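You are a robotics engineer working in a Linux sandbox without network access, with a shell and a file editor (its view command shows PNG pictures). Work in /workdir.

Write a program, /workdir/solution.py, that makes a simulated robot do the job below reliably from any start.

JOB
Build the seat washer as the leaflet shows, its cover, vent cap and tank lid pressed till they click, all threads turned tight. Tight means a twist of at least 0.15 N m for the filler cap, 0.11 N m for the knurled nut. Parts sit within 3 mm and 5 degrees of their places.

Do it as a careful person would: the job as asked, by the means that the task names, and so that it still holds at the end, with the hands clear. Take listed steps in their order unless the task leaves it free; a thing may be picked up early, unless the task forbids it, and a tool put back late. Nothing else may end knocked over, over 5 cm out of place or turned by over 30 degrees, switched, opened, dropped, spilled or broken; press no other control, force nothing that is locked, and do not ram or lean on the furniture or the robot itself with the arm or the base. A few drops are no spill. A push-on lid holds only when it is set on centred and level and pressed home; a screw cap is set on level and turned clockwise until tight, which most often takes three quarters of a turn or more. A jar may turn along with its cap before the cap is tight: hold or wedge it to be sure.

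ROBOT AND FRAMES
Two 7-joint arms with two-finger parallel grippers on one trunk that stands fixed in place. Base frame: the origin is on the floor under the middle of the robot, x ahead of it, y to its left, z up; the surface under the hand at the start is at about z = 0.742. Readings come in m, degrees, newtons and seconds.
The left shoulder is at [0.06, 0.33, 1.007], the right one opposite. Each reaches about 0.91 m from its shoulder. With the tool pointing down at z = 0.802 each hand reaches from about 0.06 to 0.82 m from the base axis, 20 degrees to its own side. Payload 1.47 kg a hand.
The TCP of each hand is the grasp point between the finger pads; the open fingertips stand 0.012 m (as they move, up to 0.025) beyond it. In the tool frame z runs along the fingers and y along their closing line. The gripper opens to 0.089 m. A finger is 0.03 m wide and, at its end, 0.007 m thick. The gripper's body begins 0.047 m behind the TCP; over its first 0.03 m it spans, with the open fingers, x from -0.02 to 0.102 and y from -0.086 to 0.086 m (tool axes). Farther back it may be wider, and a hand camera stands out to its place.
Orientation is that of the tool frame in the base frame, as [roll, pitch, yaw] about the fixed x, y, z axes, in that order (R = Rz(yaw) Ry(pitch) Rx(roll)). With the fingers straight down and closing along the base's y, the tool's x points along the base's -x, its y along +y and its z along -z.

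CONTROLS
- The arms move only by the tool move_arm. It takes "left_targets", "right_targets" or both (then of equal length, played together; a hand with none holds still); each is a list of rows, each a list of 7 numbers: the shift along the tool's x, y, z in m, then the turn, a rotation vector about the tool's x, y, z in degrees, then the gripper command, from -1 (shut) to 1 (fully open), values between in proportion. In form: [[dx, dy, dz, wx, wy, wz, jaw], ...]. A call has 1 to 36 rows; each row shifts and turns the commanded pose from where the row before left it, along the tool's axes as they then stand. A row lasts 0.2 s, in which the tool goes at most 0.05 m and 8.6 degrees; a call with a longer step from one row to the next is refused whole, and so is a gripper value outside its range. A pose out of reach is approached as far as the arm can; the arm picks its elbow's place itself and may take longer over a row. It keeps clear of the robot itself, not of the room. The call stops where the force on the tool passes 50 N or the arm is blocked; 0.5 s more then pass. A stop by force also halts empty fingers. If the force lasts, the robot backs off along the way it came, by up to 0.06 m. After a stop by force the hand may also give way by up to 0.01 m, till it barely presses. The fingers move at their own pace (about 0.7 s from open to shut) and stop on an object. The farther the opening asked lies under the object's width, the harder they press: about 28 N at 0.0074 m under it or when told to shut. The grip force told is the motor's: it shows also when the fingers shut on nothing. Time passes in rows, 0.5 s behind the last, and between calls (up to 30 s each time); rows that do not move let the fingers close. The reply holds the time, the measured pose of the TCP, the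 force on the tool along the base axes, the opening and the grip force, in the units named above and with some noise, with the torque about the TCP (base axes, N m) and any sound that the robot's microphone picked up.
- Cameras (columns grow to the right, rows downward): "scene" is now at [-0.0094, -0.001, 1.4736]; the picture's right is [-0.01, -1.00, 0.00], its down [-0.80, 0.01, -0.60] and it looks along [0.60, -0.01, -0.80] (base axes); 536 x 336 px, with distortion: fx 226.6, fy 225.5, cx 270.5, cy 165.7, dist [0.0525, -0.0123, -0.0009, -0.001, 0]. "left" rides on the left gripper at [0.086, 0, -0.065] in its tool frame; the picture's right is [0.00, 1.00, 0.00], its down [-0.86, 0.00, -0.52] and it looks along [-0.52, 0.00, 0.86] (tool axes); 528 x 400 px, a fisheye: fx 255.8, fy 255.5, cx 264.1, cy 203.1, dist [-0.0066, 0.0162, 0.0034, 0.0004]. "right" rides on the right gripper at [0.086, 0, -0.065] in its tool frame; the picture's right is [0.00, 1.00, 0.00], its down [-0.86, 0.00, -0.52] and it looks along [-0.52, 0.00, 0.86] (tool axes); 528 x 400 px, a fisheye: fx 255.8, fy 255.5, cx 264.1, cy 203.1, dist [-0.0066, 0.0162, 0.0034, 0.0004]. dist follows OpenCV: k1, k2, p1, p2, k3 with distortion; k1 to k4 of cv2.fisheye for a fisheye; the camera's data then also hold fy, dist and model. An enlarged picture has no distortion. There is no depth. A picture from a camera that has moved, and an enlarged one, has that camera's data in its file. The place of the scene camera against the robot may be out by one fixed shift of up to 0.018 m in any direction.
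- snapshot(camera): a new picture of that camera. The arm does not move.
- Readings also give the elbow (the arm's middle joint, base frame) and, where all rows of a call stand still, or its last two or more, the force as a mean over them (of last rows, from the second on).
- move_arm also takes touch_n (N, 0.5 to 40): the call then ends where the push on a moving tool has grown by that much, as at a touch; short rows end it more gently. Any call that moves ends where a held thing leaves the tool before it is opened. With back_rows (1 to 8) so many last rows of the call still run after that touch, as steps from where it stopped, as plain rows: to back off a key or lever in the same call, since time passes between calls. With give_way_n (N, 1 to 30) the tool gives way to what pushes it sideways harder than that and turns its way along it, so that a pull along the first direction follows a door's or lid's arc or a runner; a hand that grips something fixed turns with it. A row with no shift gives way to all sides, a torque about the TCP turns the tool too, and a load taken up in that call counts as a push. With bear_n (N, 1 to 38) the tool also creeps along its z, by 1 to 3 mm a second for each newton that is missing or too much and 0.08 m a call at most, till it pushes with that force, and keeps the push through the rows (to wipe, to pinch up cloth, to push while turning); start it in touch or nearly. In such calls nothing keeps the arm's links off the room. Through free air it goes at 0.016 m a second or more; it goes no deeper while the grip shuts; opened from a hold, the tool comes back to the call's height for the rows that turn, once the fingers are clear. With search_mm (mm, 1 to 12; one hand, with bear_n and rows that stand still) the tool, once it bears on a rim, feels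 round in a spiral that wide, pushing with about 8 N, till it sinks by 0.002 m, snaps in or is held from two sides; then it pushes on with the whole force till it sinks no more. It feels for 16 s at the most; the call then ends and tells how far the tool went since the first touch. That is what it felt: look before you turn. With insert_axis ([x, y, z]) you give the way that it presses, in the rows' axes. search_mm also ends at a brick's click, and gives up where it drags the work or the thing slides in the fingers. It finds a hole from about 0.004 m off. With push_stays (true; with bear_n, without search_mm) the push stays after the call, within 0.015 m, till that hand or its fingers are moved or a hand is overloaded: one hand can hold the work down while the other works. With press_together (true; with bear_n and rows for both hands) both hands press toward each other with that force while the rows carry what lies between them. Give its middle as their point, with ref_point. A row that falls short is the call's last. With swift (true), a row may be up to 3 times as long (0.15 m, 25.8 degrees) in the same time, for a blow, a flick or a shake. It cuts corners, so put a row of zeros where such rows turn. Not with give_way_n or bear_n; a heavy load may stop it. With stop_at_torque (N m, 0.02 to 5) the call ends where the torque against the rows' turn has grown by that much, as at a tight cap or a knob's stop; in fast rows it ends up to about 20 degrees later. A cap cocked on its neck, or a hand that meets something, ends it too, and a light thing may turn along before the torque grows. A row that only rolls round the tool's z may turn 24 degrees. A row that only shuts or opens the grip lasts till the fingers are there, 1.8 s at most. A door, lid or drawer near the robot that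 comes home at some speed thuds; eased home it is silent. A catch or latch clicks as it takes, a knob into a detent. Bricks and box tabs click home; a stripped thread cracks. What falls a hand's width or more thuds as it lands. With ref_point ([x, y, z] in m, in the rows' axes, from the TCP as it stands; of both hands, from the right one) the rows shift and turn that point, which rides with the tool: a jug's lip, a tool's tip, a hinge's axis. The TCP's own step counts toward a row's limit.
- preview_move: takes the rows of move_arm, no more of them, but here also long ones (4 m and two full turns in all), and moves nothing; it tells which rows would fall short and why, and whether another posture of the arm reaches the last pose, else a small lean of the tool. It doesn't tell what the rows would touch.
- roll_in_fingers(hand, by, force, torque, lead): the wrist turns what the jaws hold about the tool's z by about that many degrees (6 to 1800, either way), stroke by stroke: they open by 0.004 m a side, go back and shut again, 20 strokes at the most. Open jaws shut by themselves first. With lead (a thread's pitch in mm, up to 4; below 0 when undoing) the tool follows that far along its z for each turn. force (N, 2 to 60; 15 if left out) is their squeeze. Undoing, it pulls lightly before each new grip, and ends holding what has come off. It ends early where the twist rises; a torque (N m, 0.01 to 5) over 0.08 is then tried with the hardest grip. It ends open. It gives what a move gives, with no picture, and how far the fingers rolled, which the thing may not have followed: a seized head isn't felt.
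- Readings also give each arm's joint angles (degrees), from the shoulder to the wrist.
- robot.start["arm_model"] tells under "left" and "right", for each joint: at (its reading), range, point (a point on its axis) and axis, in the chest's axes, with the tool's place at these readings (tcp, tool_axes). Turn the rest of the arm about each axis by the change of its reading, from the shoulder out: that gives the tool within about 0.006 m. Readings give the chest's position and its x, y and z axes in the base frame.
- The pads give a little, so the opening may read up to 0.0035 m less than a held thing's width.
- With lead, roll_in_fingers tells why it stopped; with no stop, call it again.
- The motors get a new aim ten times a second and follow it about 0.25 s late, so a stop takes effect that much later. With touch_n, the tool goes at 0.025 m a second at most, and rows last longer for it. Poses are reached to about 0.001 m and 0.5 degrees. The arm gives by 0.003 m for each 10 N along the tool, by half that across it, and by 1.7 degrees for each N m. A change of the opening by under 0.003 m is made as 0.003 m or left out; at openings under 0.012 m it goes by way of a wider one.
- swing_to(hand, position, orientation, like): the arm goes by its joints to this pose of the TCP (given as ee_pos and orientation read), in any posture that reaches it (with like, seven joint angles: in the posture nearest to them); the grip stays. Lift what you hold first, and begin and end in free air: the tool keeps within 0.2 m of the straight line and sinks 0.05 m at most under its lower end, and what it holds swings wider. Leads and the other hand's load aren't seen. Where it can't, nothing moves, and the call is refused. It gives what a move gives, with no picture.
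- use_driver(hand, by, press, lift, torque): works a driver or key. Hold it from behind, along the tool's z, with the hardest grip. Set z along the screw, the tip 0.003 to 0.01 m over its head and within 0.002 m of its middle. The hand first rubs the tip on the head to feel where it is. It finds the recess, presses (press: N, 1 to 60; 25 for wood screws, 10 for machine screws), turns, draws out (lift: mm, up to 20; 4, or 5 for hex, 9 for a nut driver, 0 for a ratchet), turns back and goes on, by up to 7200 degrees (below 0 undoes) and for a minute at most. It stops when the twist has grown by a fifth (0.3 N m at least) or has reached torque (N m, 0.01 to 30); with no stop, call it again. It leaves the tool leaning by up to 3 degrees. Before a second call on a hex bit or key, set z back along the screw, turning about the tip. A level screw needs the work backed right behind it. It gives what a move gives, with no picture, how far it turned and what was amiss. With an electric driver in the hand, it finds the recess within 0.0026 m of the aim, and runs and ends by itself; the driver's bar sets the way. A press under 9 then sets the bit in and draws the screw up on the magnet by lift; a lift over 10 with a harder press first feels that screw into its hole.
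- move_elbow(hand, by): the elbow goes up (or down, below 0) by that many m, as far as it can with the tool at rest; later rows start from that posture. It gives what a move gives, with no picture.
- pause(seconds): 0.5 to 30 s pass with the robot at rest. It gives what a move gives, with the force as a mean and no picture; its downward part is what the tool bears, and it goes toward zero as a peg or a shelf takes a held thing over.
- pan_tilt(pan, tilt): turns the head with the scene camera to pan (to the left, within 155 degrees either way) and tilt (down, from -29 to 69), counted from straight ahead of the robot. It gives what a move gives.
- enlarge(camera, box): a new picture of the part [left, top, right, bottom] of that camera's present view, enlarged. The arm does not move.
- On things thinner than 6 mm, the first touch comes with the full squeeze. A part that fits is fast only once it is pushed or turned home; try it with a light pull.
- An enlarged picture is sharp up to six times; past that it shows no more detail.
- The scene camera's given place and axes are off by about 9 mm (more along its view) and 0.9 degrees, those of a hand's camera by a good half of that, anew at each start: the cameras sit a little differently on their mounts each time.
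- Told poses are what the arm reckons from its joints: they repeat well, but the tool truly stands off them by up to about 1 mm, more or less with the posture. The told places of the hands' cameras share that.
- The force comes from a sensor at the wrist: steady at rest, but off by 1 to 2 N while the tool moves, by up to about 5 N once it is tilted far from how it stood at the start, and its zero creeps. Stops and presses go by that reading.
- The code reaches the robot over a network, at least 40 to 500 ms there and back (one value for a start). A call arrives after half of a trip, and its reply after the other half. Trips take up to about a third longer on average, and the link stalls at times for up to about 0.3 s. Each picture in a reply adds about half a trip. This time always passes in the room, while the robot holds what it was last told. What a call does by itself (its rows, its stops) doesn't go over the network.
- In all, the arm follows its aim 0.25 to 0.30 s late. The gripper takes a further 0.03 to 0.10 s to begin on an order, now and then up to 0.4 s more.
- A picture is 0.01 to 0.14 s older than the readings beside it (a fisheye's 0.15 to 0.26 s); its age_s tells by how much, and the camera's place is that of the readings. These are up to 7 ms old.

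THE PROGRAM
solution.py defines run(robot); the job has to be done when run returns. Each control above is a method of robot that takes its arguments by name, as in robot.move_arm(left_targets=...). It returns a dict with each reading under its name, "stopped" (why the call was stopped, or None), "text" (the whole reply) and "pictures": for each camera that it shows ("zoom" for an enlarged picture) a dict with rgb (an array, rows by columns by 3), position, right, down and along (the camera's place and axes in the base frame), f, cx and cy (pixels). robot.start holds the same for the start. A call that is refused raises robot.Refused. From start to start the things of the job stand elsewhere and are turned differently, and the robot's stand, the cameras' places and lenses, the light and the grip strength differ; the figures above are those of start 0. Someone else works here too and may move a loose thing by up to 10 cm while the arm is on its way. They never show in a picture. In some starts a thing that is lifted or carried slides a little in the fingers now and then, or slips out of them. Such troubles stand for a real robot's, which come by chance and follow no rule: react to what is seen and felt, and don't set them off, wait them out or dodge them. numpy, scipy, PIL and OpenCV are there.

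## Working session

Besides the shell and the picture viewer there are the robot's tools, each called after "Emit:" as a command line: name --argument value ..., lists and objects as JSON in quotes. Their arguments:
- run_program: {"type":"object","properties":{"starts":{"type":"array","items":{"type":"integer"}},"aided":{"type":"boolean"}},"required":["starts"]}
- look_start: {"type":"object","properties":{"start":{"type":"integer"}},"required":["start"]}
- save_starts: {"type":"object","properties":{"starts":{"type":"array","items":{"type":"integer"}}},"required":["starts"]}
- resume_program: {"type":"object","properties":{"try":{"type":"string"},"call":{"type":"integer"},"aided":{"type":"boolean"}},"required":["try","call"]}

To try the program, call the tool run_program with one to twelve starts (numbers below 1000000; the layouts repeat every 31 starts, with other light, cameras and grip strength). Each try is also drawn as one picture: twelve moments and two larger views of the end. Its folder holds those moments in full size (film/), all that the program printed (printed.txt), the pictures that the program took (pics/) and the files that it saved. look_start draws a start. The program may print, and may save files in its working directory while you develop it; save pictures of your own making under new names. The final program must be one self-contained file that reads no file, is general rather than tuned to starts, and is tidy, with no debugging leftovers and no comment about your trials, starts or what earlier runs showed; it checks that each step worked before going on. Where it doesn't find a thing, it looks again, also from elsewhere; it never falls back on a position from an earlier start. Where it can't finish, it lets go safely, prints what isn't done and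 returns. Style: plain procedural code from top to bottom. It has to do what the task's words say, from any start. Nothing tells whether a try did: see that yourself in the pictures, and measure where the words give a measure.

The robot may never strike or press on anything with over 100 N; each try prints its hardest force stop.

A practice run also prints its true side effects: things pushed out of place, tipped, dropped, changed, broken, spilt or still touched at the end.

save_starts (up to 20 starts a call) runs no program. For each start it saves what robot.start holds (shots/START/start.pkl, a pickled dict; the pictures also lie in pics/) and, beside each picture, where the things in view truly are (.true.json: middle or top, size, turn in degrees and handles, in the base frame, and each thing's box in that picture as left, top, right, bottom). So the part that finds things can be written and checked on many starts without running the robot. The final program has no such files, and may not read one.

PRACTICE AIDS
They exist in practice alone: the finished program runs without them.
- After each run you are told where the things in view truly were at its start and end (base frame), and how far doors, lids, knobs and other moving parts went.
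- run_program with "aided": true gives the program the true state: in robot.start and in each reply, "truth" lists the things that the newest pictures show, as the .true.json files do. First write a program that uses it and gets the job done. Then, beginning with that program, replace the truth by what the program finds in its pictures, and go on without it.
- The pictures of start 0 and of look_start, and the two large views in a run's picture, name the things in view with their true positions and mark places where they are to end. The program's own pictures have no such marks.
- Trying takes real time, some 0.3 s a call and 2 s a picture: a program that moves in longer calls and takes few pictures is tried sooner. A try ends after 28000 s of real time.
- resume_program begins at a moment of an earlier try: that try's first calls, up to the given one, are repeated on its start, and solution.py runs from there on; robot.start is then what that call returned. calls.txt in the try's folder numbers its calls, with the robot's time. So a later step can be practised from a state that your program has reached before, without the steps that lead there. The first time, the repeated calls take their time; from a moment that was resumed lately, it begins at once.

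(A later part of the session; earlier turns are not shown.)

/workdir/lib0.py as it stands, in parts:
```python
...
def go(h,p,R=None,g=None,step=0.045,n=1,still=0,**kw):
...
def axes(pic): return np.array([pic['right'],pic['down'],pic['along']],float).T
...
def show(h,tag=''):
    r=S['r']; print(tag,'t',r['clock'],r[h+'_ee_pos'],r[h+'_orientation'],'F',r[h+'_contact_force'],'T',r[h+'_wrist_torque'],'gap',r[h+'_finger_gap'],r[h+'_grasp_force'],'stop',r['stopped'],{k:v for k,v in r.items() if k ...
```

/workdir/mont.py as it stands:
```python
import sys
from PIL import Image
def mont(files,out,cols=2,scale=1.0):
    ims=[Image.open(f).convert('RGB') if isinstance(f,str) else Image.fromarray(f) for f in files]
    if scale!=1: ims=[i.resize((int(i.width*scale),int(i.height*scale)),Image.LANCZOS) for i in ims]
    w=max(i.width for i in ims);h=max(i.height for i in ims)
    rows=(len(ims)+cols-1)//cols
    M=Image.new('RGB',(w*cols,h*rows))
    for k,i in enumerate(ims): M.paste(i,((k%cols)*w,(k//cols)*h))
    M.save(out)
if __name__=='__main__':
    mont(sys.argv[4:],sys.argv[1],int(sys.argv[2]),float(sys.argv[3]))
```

```bash
mkdir -p /workdir/src; cd /workdir; cat > src/a_geometry.py <<'E'
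"""Builds the seat washer in the order of its leaflet.

Every part has a small model of solids, edges and colours. The hand cameras are
first calibrated on their own fingers, then the models are matched to pictures
to find the parts, to see how a part sits in the fingers and where it must go.
Lengths are in mm and angles in degrees; a pose is a 4 x 4 matrix.
"""
import cv2
import numpy as np
from scipy.spatial.transform import Rotation

X, Y, Z = np.eye(3)


# ---------------------------------------------------------------- poses

def shift(x=0.0, y=0.0, z=0.0):
    pose = np.eye(4)
    pose[:3, 3] = x, y, z
    return pose


def turn(vector, about=(0, 0, 0)):
    """A turn by a rotation vector about a point."""
    pose = np.eye(4)
    pose[:3, :3] = Rotation.from_rotvec(vector, degrees=True).as_matrix()
    pose[:3, 3] = about - pose[:3, :3] @ about
    return pose


def inverse(pose):
    return np.linalg.inv(pose)


def carry(pose, points):
    return np.asarray(points, float) @ pose[:3, :3].T + pose[:3, 3]


def turn_of(pose):
    return Rotation.from_matrix(pose[:3, :3]).as_rotvec(degrees=True)


def unit(vector):
    return vector / (np.linalg.norm(vector, axis=-1, keepdims=True) + 1e-12)


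def wrap(angle):
    return (angle + 180) % 360 - 180


def bearing(vector):
    return np.degrees(np.arctan2(vector[1], vector[0]))


def angle_between(a, b):
    return np.degrees(np.arccos(np.clip(unit(a) @ unit(b), -1, 1)))


def levelled(pose):
    """The pose with its z axis set upright."""
    return shift(*pose[:3, 3]) @ turn(Z * bearing(pose[:3, 0]))


# ---------------------------------------------------------------- shapes

def tube(radius, low, high, wall=999, at=(0, 0)):
    return [1, *at, radius, radius, low, high, wall]


def block(half_x, half_y, low, high, wall=999, at=(0, 0)):
    return [0, *at, half_x, half_y, low, high, wall]


def distance(solids, points):
    """Signed distance of points from a union of tubes and blocks."""
    is_round, x, y, half_x, half_y, low, high, wall = np.asarray(solids, float).T
    dx = np.abs(points[..., :1] - x)
    dy = np.abs(points[..., 1:2] - y)
    side = np.where(is_round > 0, np.hypot(dx, dy) - half_x, corner(dx - half_x, dy - half_y))
    side = np.maximum(side, -side - wall)
    return corner(side, np.maximum(low - points[..., 2:], points[..., 2:] - high)).min(-1)


def corner(a, b):
    return np.hypot(np.maximum(a, 0), np.maximum(b, 0)) + np.minimum(np.maximum(a, b), 0)


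def ring(radius, z, count=36, at=(0, 0)):
    """Edge samples, each a point and the edge's direction there."""
    a = (np.arange(count) + 0.5) * 2 * np.pi / count
    return np.c_[at[0] + radius * np.cos(a), at[1] + radius * np.sin(a), np.full(count, z),
                 -np.sin(a), np.cos(a), np.zeros(count)]


def line(a, b, count):
    a, b = np.array(a, float), np.array(b, float)
    share = np.linspace(0, 1, count + 2)[1:-1, None]
    return np.c_[a + share * (b - a), np.tile(unit(b - a), (count, 1))]


def oblong(half_x, half_y, z, count=10, at=(0, 0), cut=0):
    x, y = at
    sides = []
    for s in (-1, 1):
        sides.append(line((x - half_x + cut, y + s * half_y, z), (x + half_x - cut, y + s * half_y, z), count))
        sides.append(line((x + s * half_x, y - half_y + cut, z), (x + s * half_x, y + half_y - cut, z), count))
    return np.vstack(sides)


def posts(half_x, half_y, low, high, count=6):
    return np.vstack([line((s * half_x, t * half_y, low), (s * half_x, t * half_y, high), count)
                      for s in (-1, 1) for t in (-1, 1)])


E
cat > src/b_models.py <<'E'
# ---------------------------------------------------------------- the parts
# A part's frame has its origin in the middle of its foot and z up. "walls" are
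# round walls (radius, low, high), whose outline depends on the point of view.

def shape(solids, edges, walls=()):
    solids = np.array(solids, float)
    return {"solids": solids, "edges": np.vstack(edges), "walls": walls, "height": solids[:, 6].max(),
            "radius": np.where(solids[:, 0] > 0, solids[:, 3] + np.hypot(solids[:, 1], solids[:, 2]),
                               np.hypot(*(np.abs(solids[:, 1:3]) + solids[:, 3:5]).T)).max()}


CLEAN_SIDE, DIRTY_SIDE, HOLDER = (-94.3, 0), (94.3, 0), (0, -52.1)
POCKETS = (CLEAN_SIDE, DIRTY_SIDE)

SHAPES = {
    "base": shape(
        [block(135, 70, 0, 22), tube(25.1, 22, 48, 3), tube(14.1, 22, 45, 3.6, HOLDER), block(12, 7, 22, 25, at=(0, 50))]
        + [block(34, 51, 22, 48, 3.8, at) for at in POCKETS] + [tube(5.3, 22, 30, at=at) for at in POCKETS]
        + [block(30, 5, 22, 32, at=(at[0], y)) for at in POCKETS for y in (-42.4, 42.4)],
        [oblong(135, 70, 22.4, 12, cut=12), ring(22.1, 47.9), ring(25.15, 47.9),
         ring(10.5, 45, 20, HOLDER), ring(14.1, 45, 20, HOLDER)]
        + [oblong(30.15, 47.1, 48, 8, at) for at in POCKETS] + [oblong(34, 50.95, 48, 8, at) for at in POCKETS]
        + [ring(5.3, 30, 12, at) for at in POCKETS]),
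    "seal": shape([tube(12.9, 0, 8.5, 7)], [ring(12.9, 8.5, 48), ring(5.9, 7.7), ring(12.9, 0.3)], [(12.9, 0, 8.5)]),
    "boot": shape([tube(21.3, 0, 36, 2.9), tube(21, 0, 4)],
                  [ring(21.2, 36, 60), ring(19, 36, 48), ring(20.8, 0)], [(21.3, 2, 35)]),
    "motor": shape([tube(17.8, 0, 54), tube(6, 54, 56.5), tube(2.9, 56, 81)],
                   [ring(17.8, 53.3, 48), ring(6, 55.5, 20), ring(2.6, 80.8, 12), ring(17.8, 4), ring(17.5, 0.3)],
                   [(17.8, 4, 53), (2.9, 58, 80)]),
    "impeller": shape([tube(23.4, 0, 12, 20)],
                      [ring(23.4, 12, 60), ring(11.9, 12), ring(8, 12, 24), ring(3.4, 11.8, 16), ring(23.4, 0)]),
    "nut": shape([tube(10.8, 0, 13, 7.4)], [ring(10.8, 13, 48), ring(3.4, 12.8, 24), ring(10.8, 0)], [(10.8, 0, 13)]),
    "cover": shape([tube(29, 0, 97, 3), tube(25.8, 96, 104, 3.5), tube(26, 92, 95)],
                   [ring(25.8, 104, 48), ring(22.5, 103.5, 48), ring(28.8, 96.7, 48), ring(28.8, 0.5, 48)], [(29, 1, 96)]),
    "foam": shape([tube(21.8, 0, 16.6), tube(20.6, 16, 18)], [ring(20.6, 18, 48), ring(21.8, 16.6, 48), ring(21.6, 0)],
                  [(21.8, 1, 16)]),
    "vent": shape([tube(29.2, 0, 21), tube(28.2, 20, 22)],
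                  [ring(28.2, 22, 48), ring(29.3, 0)] + [ring(r, 22, 24) for r in (21, 18.8, 15.8, 13.6, 10.5, 8.3)],
                  [(29.2, 1, 21)]),
    "clean": shape([block(29.5, 46.5, 0, 97), tube(15.8, 97, 114, 4)],
                   [oblong(29.5, 46.5, 96.5, 12, cut=2), oblong(29.5, 46.5, 0.5, 6, cut=2), posts(29.2, 46.2, 2, 95),
                    ring(15.8, 114), ring(11.7, 113.3), ring(15.8, 97)], [(15.8, 97, 114)]),
    "strainer": shape([tube(10.6, 0, 15), tube(15.4, 15, 22.4), tube(14.8, 22, 23)],
                      [ring(14.8, 23), ring(15.4, 15), ring(10.6, 0, 20)] + [ring(r, 23, 20) for r in (10.9, 9.7, 8.1, 7)],
                      [(15.4, 15, 22)]),
    "cap": shape([tube(20.8, 0, 23), tube(20, 22, 24)], [ring(20, 24, 48), ring(20.8, 23, 48), ring(20.8, 0)],
                 [(20.8, 1, 23)]),
    "waste": shape([block(29.5, 46.5, 0, 96, 2), tube(7, 0, 74), tube(4.4, 74, 90)],
                   [oblong(29.5, 46.5, 96, 12), oblong(27.5, 44.5, 96, 8), oblong(29.5, 46.5, 0, 6), posts(29.5, 46.5, 2, 95),
                    ring(4.4, 90, 16)], [(4.4, 75, 89)]),
    "float": shape([tube(14.9, 0, 18, 9.7)], [ring(14.9, 18, 48), ring(5.2, 17.1), ring(14.6, 0)], [(14.9, 0, 18)]),
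    "lid": shape([block(27, 44, 0, 6), block(29.5, 46.5, 6, 10), block(7, 24, 10, 28)],
                 [oblong(29.5, 46.5, 9.5, 14), oblong(29.5, 46.5, 6.5, 6), oblong(6.5, 23.5, 27.5, 6, cut=1)]),
    "nozzle": shape([tube(10, 0, 45), block(19, 7, 45, 68), block(27, 7, 68, 80), block(25, 4, 80, 88)],
                    [oblong(25, 4, 88, 8), oblong(25, 4, 80, 8), oblong(27, 7, 79, 6), ring(10, 0, 20)], [(10, 1, 40)]),
}


# ---------------------------------------------------------------- the hand

FULLY_OPEN = 88.8
CAMERA_MOUNT = np.array([[0, -0.8558, -0.5173, 86.3], [1, 0, 0, 0], [0, -0.5173, 0.8558, -64.4], [0, 0, 0, 1]])


def fingertip(gap):
    """How far the fingertips stand beyond the TCP; the linkage swings them out as they close."""
    return np.sqrt(55 ** 2 - (gap / 2 - 9) ** 2) - 29.9


def hand_shape(gap):
    """The fingers and the body as the hand's own camera sees them."""
    tip, solids, edges = fingertip(gap), [block(20, 50, -120, -47)], []
    for s in (-1, 1):
        pad = s * gap / 2
        solids += [block(15.5, 3.5, tip - 40, tip - 1.5, at=(0, pad + s * 3.5)),
                   block(7, 4, tip - 40, tip - 9, at=(0, pad + s * 10.5)),
                   block(15, 18, tip - 70, tip - 36, at=(0, pad + s * 18))]
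        edges += [line((14.32, pad + s * 3, tip - 1.5), (14.32, pad + s * 6.5, tip - 1.5), 8),
                  line((15.65, pad + s * 7.03, tip - 3.5), (15.65, pad + s * 7.03, tip - 14.5), 10),
                  line((12, pad, tip - 2.5), (-12, pad, tip - 2.5), 12),
                  line((-14.38, pad, tip - 5), (-14.38, pad, tip - 33), 12)]
        if gap < 30:
            edges += [line((6.73, pad + s * 14.29, tip - 12), (6.73, pad + s * 14.29, tip - 25), 8),
                      line((13.37, pad + s * 0.2, tip - 2.5), (13.37, pad + s * 1.6, tip - 2.5), 3)]
    return shape(solids, edges)


def hand_balls(gap):
    """Balls (x, y, z, radius) that fill the hand: fingers, linkage, body, wrist and camera."""
    tip, balls = fingertip(gap), []
    for s in (-1, 1):
        pad = s * gap / 2
        balls += [(x, pad + s * 3.5, tip - z, 3.5) for x in (-12.5, -4, 4, 12.5) for z in (3.5, 14, 26)]
        balls += [(x, pad + s * 10, tip - z, 4.5) for x in (-3, 3) for z in (13, 25)]
        balls += [(x, pad + s * y, tip - z, r) for x in (-7, 7) for y, z, r in ((9, 41, 9), (19, 52, 10), (30, 62, 12))]
        balls += [(x, s * y, -62, 15) for x in (-6, 6) for y in (12, 36)] + [(0, s * 13, -110, 38)]
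    balls += [(0, 0, -150, 42), (0, 0, -195, 44), (0, 0, -247, 62), (88, 0, -68, 19), (60, 0, -90, 10), (-41, 0, -88, 19)]
    return np.array(balls)


E
cat > src/c_vision.py <<'E'
# ---------------------------------------------------------------- matching models to pictures
# A picture is an enlarged (pinhole) view with the camera's pose and the hand it rides on.

def pixels(picture, points):
    local = carry(inverse(picture["camera"]), points)
    return local[..., :2] / np.maximum(local[..., 2:], 1.0) * picture["f"] + picture["centre"]


def sample(image, at):
    at = np.asarray(at, np.float32)
    flat = at.reshape(-1, at.shape[-2], 2)
    found = [cv2.remap(image, flat[k:k + 30000], None, cv2.INTER_LINEAR, borderMode=cv2.BORDER_REPLICATE)
             for k in range(0, len(flat), 30000)]
    return np.concatenate(found).reshape(at.shape[:-1] + image.shape[2:])


def in_frame(picture, at):
    return ((at > 3) & (at < np.array(picture["rgb"].shape[1::-1]) - 4)).all(-1)


def pixels_per_mm(picture, point):
    return picture["f"] / max(carry(inverse(picture["camera"]), point)[2], 30)


def develop(picture):
    """Adds a smoothed copy with the shadows lifted, and its level of noise."""
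    tone = cv2.GaussianBlur(16 * np.sqrt(picture["rgb"].astype(np.float32) + 8), (0, 0), 0.8)
    noise = np.median(np.linalg.norm(np.diff(tone, axis=1), axis=2))
    return dict(picture, tone=tone, noise=max(noise, 0.6), fields={})


def unhidden(points, eye, model, pose, margin):
    """Which points are seen from the eye past a body, found by marching along the lines of sight."""
    points, eye = carry(inverse(pose), points), carry(inverse(pose), eye)
    ray, length = unit(eye - points), np.linalg.norm(eye - points, axis=1)
    to_middle = Z * model["height"] / 2 - points
    nearest = np.clip((to_middle * ray).sum(1), 0, length)
    size = np.hypot(model["radius"], np.abs(model["solids"][:, 5:7] - model["height"] / 2).max())
    live = np.flatnonzero(np.linalg.norm(to_middle - nearest[:, None] * ray, axis=1) < size)
    seen, gone = np.ones(len(points), bool), np.full(len(points), 0.8)
    for _ in range(45):
        if not len(live):
            break
        gap = distance(model["solids"], points[live] + ray[live] * gone[live, None])
        seen[live[gap < margin]] = False
        gone[live] += np.maximum(gap, 0.7)
        live = live[(gap >= margin) & (gone[live] < np.minimum(length[live] - 20, nearest[live] + size))]
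    return seen


def outline(picture, model, pose, others):
    """The model's edge samples that the picture should show."""
    eye = picture["camera"][:3, 3]
    local = carry(inverse(pose), eye)
    edges = [model["edges"]]
    for radius, low, high in model["walls"]:
        if np.hypot(*local[:2]) > 1.5 * radius:
            for s in (-1, 1):
                a = np.arctan2(local[1], local[0]) + s * np.arccos(radius / np.hypot(*local[:2]))
                foot = radius * np.array([np.cos(a), np.sin(a), 0])
                edges.append(line(foot + Z * low, foot + Z * high, int(np.clip((high - low) / 3, 3, 20))))
    edges = np.vstack(edges)
    edges = edges[in_frame(picture, pixels(picture, carry(pose, edges[:, :3])))]
    if others is None:
        return edges
    edges = edges[unhidden(carry(pose, edges[:, :3]), eye, model, pose, -0.35)]
    for body, place in [(hand_shape(picture["gap"]), picture["tool"]), *others]:
        edges = edges[unhidden(carry(pose, edges[:, :3]), eye, body, place, -0.1)]
    return edges


def edge_normals(picture, pose, edges):
    at = pixels(picture, carry(pose, edges[:, :3]))
    along = unit(pixels(picture, carry(pose, edges[:, :3] + 0.1 * edges[:, 3:])) - at)
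    return at, along[:, ::-1] * (1, -1)


def edge_field(picture, level):
    """The direction of edges (as a doubled angle) in the picture made smaller by 2 ** (level / 2)."""
    if level not in picture["fields"]:
        factor = 2 ** (-level / 2)
        small = cv2.resize(picture["tone"], None, fx=factor, fy=factor, interpolation=cv2.INTER_AREA)
        dx, dy = cv2.Sobel(small, -1, 1, 0) / 8, cv2.Sobel(small, -1, 0, 1) / 8
        xx, yy, xy = (dx * dx).sum(2), (dy * dy).sum(2), (dx * dy).sum(2)
        field = np.dstack([xx - yy, 2 * xy]) / (xx + yy + 25 + 4 * np.median(xx + yy))[..., None]
        field[[0, -1]], field[:, [0, -1]] = 0, 0
        picture["fields"][level] = cv2.GaussianBlur(field, (0, 0), 0.7), factor
    return picture["fields"][level]


def sweep(pictures, model, poses, shifts, step, others=()):
    """Tries each pose with each shift and returns the one whose edges run most like the pictures'."""
    best = (-np.inf, poses[0])
    for pose in poses:
        total, count = np.zeros(len(shifts)), 0
        for picture in pictures:
            edges = outline(picture, model, pose, others)
            if len(edges) < 8:
                continue
            scale = pixels_per_mm(picture, carry(pose, Z * model["height"]))
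            field, factor = edge_field(picture, max(0, int(round(2 * np.log2(scale * step / 1.3)))))
            normal = edge_normals(picture, pose, edges)[1]
            wanted = np.c_[normal[:, 0] ** 2 - normal[:, 1] ** 2, 2 * normal[:, 0] * normal[:, 1]]
            at = pixels(picture, carry(pose, edges[:, :3]) + shifts[:, None])
            total += (sample(field, (at + 0.5) * factor - 0.5) * wanted).sum((1, 2))
            count += len(edges)
        if count and total.max() / count > best[0]:
            best = (total.max() / count, shift(*shifts[total.argmax()]) @ pose)
    return best[1]


def grid(step, *spans):
    """Shifts on a grid; each span is a direction and how far to go along it either way."""
    shifts = np.zeros((1, 3))
    for direction, reach in spans:
        count = int(np.ceil(reach / step))
        shifts = (shifts[:, None] + np.arange(-count, count + 1)[:, None] * step * direction).reshape(-1, 3)
    return shifts


def nearest_edges(picture, at, normal, window):
    """For each sample: how far along its normal the likeliest edge lies, in pixels, and its strength."""
    steps = np.arange(-np.ceil(window) - 1, np.ceil(window) + 1.1, 0.5)
    spots = at[:, None] + normal[:, None] * steps[:, None]
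    along = normal[:, None, ::-1] * (1, -1)
    profile = sum(sample(picture["tone"], spots + k * along) for k in (-1.2, 0, 1.2)) / 3
    slope, steps = np.linalg.norm(profile[:, 2:] - profile[:, :-2], axis=2), steps[1:-1]
    peaks = (slope[:, 1:-1] > slope[:, :-2]) & (slope[:, 1:-1] >= slope[:, 2:])
    merit = peaks * np.minimum(slope[:, 1:-1], 25) ** 0.7 * np.exp(-1.5 * (steps[1:-1] / window) ** 2)
    rows, k = np.arange(len(at)), merit.argmax(1) + 1
    before, top, after = slope[rows, k - 1], slope[rows, k], slope[rows, k + 1]
    between = 0.25 * (before - after) / np.minimum(before - 2 * top + after, -1e-6)
    return steps[k] + np.clip(between, -0.25, 0.25), top * (merit.max(1) > 0) / picture["noise"]


def refine(views, pose, slack, others=(), axes=np.eye(3), expected=None, windows=(1.5, 1.0, 0.6, 0.4, 0.4)):
    """Fits a pose to the edges in views, which are pairs of a picture and a model.

    slack tells how far the pose may stray from the expected one: three shifts along
    the axes and three turns about them. Returns the pose, the share of the model's
    edges that were found, and how many were in view.
    """
    expected = pose if expected is None else expected
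    middle = Z * views[0][1]["height"] * 0.7
    share, count = 0.0, 0
    for window in windows:
        pivot, rows, found = carry(pose, middle), [], []
        for picture, model in views:
            edges = outline(picture, model, pose, others)
            if not len(edges):
                continue
            scale = pixels_per_mm(picture, pivot)
            at, normal = edge_normals(picture, pose, edges)
            miss, strength = nearest_edges(picture, at, normal, max(window * scale, 1.5))
            points = carry(pose, edges[:, :3])
            moves = [np.broadcast_to(a, points.shape) for a in axes.T] + [np.cross(np.radians(a), points - pivot) for a in axes.T]
            slopes = np.array([((pixels(picture, points + 0.01 * m) - at) * normal).sum(1) * 100 for m in moves]).T
            scatter = np.hypot(0.3, 0.1 * scale)
            rows.append(np.c_[slopes / scatter, miss / scatter, np.clip((strength - 1.5) / 3, 0, 1)])
            found.append((strength > 2.2) & (np.abs(miss) < 2.5 * scatter))
        if not rows:
            return pose, 0.0, 0
        rows, found = np.vstack(rows), np.concatenate(found)
        share, count = found.mean(), len(found)
        slopes, miss, trust = rows[:, :6], rows[:, 6], rows[:, 7] * min(1, 60 / count)
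        strayed = np.r_[(pivot - carry(expected, middle)) @ axes, turn_of(pose @ inverse(expected)) @ axes]
        stiffness, change = 1 / np.square(slack), np.zeros(6)
        for _ in range(6):
            weight = trust / (1 + ((miss - slopes @ change) / (1 + 2 * window)) ** 2) ** 2
            change = np.linalg.solve(slopes.T * weight @ slopes + np.diag(stiffness),
                                     slopes.T * weight @ miss - stiffness * strayed)
        pose = shift(*axes @ change[:3]) @ turn(axes @ change[3:], pivot) @ pose
    return pose, share, count


E
cat > dv.py <<'E'
import glob,pickle,sys,time
for f in sorted(glob.glob('/workdir/src/[a-y]_*.py')): exec(compile(open(f).read(),f,'exec'))
from mont import mont
np.set_printoptions(precision=2,suppress=True,linewidth=170)
def oldpic(p,mount=None):
    T=np.eye(4);T[:3,3]=p['tool'][0]*1000;T[:3,:3]=p['tool'][1]
    return develop(dict(rgb=p['rgb'],f=p['f'],centre=np.array([p['cx'],p['cy']]),tool=T,camera=T@(CAMERA_MOUNT if mount is None else mount),gap=p.get('gap',.0888)*1000))
def oldmount(c):
    return CAMERA_MOUNT@shift(*c[:3]*1000)@turn(np.degrees(c[3:]))
def overlay(pic,items,sc=1,gamma=False):
    im=pic['rgb']
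    if gamma: im=(np.sqrt(im/255.)*255).astype(np.uint8)
    im=cv2.resize(im,None,fx=sc,fy=sc,interpolation=cv2.INTER_CUBIC)
    for model,pose,others in items:
        for p in pixels(pic,carry(pose,outline(pic,model,pose,others)[:,:3])):
            cv2.circle(im,(int(((p[0]+.5)*sc-.5)*16),int(((p[1]+.5)*sc-.5)*16)),14,(255,0,255),-1,cv2.LINE_AA,4)
    return im
def pstr(T): return '%s tilt %.1f yaw %.1f'%(T[:3,3].round(2),angle_between(T[:3,2],Z),bearing(T[:3,0]))
def fitparams(make,g,pics,poses,slack=(5,5,1.0,.3,.3,10),prior=0.3):
    """fit named dimensions of a model (edges only) over pictures"""
    from scipy.optimize import least_squares
    K=list(g);x0=np.array([g[k] for k in K],float);x=x0.copy();P0=list(poses);poses=list(poses);n=len(pics)
    for w in(2,1.5,1.0,.7,.5,.5):
        m=make(dict(zip(K,x)));M=[]
        for i,p in enumerate(pics):
            eye=p['camera'][:3,3];E=m['edges'];W=carry(poses[i],E[:,:3])
            ok=in_frame(p,pixels(p,W))&unhidden(W,eye,m,poses[i],-.35)&unhidden(W,eye,hand_shape(p['gap']),p['tool'],-.1)
            at,nr=edge_normals(p,poses[i],E);d,s=nearest_edges(p,at,nr,max(1.5,w*pixels_per_mm(p,poses[i][:3,3])));M.append((at+nr*d[:,None],nr,ok&(s>2)))
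        def mk(i,d): return shift(*d[:3])@turn(d[3:],P0[i][:3,3])@P0[i]
        def res(v):
            E=make(dict(zip(K,v)))['edges'];D=v[len(K):].reshape(n,6)
            return np.concatenate([((pixels(p,carry(mk(i,D[i]),E[:,:3]))-M[i][0])*M[i][1]).sum(1)*M[i][2] for i,p in enumerate(pics)]+[(v[:len(K)]-x0)*prior,(D/slack).ravel()*2])
        D=np.zeros(n*6) if w==2 else v[len(K):]
        v=least_squares(res,np.r_[x,D],loss='soft_l1',f_scale=.6,max_nfev=12).x;x=v[:len(K)];poses=[mk(i,v[len(K):].reshape(n,6)[i]) for i in range(n)]
    return dict(zip(K,x.round(2).tolist())),poses
E
cat > t1.py <<'E'
from dv import *
o=pickle.load(open('runs/006_start0/out.pkl','rb'));M=oldmount(pickle.load(open('rollcal.pkl','rb'))[0,'right'])
tr={t['name']:t for t in o['vent']['truth']}
def P(n): t=tr[n];return shift(t['centre'][0]*1000,t['centre'][1]*1000,742)@turn(Z*t['yaw'])
mk={'lid':(lambda g:shape([block(g['x'],g['y'],g['z0'],g['z']),block(g['hx'],g['hy'],10,g['hz'])],[oblong(g['x'],g['y'],g['z'],14,cut=2),oblong(g['x'],g['y'],g['z0'],6,cut=2),oblong(g['hx'],g['hy'],g['hz'],6,cut=2),oblong(g['hx'],g['hy'],g['z'],6,cut=2)]),dict(x=29.5,y=46.5,z=9.5,z0=6.5,hx=7,hy=24,hz=27.5),'tank lid'),
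'nozzle':(lambda g:shape([tube(10,0,45),block(g['x'],g['y'],68,g['z']),block(g['bx'],g['by'],80,g['bz'])],[oblong(g['bx'],g['by'],g['bz'],8),oblong(g['bx'],g['by'],g['z'],8),oblong(g['x'],g['y'],g['z']-.5,6,cut=2),ring(g['r'],0,20)]+[line((s*g['r'],t*g['y'],g['z1']),(s*g['x'],t*g['y'],g['z2']),8) for s in(-1,1) for t in(-1,1)]),dict(x=27,y=6,z=81,bx=25,by=3.5,bz=88,r=10,z1=45,z2=72),'brush nozzle'),
'clean':(lambda g:shape([block(g['x'],g['y'],0,g['z']),tube(15.8,97,114,4)],[oblong(g['x'],g['y'],g['z'],12,cut=3),oblong(g['x'],g['y'],0.5,6,cut=3),posts(g['x']-.3,g['y']-.3,2,95),ring(g['ro'],114),ring(g['ri'],g['zi']),ring(g['ro'],g['zn'])]),dict(x=29.5,y=46.5,z=96,ro=15.8,ri=11.7,zi=113.3,zn=97),'clean tank'),
'waste':(lambda g:shape([block(g['x'],g['y'],0,96,2)],[oblong(g['x'],g['y'],96,12),oblong(g['x']-g['w'],g['y']-g['w'],96,8),oblong(g['x'],g['y'],0,6),posts(g['x'],g['y'],2,95),ring(g['r'],g['z'],16),ring(g['r2'],g['z2'],16)]),dict(x=29.5,y=46.5,w=2,r=4.2,z=88,r2=7,z2=70),'waste tank')}
ims=[]
for n,(f,g,tn) in mk.items():
    p=oldpic(o[n],M);q=sweep([p],f(g),[P(tn)],grid(.5,(X,3),(Y,3)),.5);g,ps=fitparams(f,g,[p],[q],slack=(5,5,.3,.1,.1,10));print(n,g,pstr(ps[0]));ims.append(overlay(p,[(f(g),ps[0],())],1.3,True)[::-1,::-1])
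mont(ims,'v.png',2)
for n,tn in dict(seal='tank seal',boot='motor boot',motor='motor',impeller='impeller',nut='knurled nut',cover='motor cover',foam='foam filter',strainer='strainer',cap='filler cap',float='float',lid='tank lid',clean='clean tank',waste='waste tank',nozzle='brush nozzle').items():
    p=oldpic(o[n],M);T=P(tn) if n!='seal' else shift(382,-11,742);t=time.time();q=sweep([p],SHAPES[n],[shift(4,-5,0)@T],grid(.8,(X,10),(Y,10)),.8);q,s,c=refine([(p,SHAPES[n])],q,[10,10,3,5,5,10]);print(n,(q[:3,3]-T[:3,3]),pstr(q),round(s,2),c,round(time.time()-t,2))
E
python3 t1.py
```

```text
lid {'x': 29.6, 'y': 47.15, 'z': 8.65, 'z0': 8.69, 'hx': 7.28, 'hy': 23.98, 'hz': 27.4} [ 541.47 -374.06  742.  ] tilt 0.0 yaw -117.4
nozzle {'x': 27.11, 'y': 6.26, 'z': 79.96, 'bx': 25.24, 'by': 4.09, 'bz': 87.38, 'r': 9.83, 'z1': 45.01, 'z2': 72.41} [ 392.05 -122.88  742.  ] tilt 0.0 yaw 82.2
clean {'x': 29.22, 'y': 46.56, 'z': 94.32, 'ro': 16.15, 'ri': 11.9, 'zi': 112.97, 'zn': 96.26} [649.99 147.64 741.98] tilt 0.2 yaw 77.6
waste {'x': 29.36, 'y': 46.25, 'w': 2.74, 'r': 4.64, 'z': 86.91, 'r2': 6.35, 'z2': 68.82} [ 665.21 -362.35  741.95] tilt 0.1 yaw 70.7
seal [0.08 0.12 1.61] [382.08 -10.88 743.61] tilt 0.6 yaw 0.0 0.99 110 0.02
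boot [ 1.14 -0.36  1.49] [454.14 105.64 743.49] tilt 0.4 yaw 82.0 0.99 142 0.02
motor [ 0.28 -0.62 -0.91] [463.28 -93.62 741.09] tilt 0.6 yaw 117.0 0.82 154 0.03
impeller [ 0.98 -0.12  1.87] [462.98  30.88 743.87] tilt 0.0 yaw 106.0 0.9 154 0.02
nut [ 1.31 -0.23  1.22] [416.31 209.77 743.22] tilt 1.7 yaw 31.0 0.92 100 0.02
cover [ 1.28 -0.91  0.02] [ 459.28 -165.91  742.02] tilt 0.1 yaw -95.0 0.78 189 0.03
foam [-0.01 -0.85  2.06] [ 395.99 -238.85  744.06] tilt 0.3 yaw -7.0 0.99 123 0.02
strainer [ 0.49 -1.49  2.84] [700.49  18.51 744.84] tilt 0.2 yaw -45.0 0.96 150 0.02
cap [ 0.6  -1.94  0.95] [594.6  247.06 742.95] tilt 5.6 yaw -24.8 0.67 129 0.02
float [-0.57 -0.92  1.8 ] [ 461.43 -286.92  743.8 ] tilt 0.1 yaw -85.0 0.99 113 0.02
lid [ 0.75 -1.05  0.46] [ 540.75 -374.05  742.46] tilt 1.1 yaw -117.6 0.75 92 0.02
clean [ 1.55 -1.22  2.25] [649.55 147.78 744.25] tilt 1.2 yaw 77.0 0.69 167 0.03
waste [ 2.02 -1.44 -0.77] [ 666.02 -362.44  741.23] tilt 0.2 yaw 70.8 0.7 134 0.03
nozzle [ 2.03 -0.83  0.65] [ 392.03 -122.83  742.65] tilt 0.7 yaw 82.2 0.82 98 0.02
```

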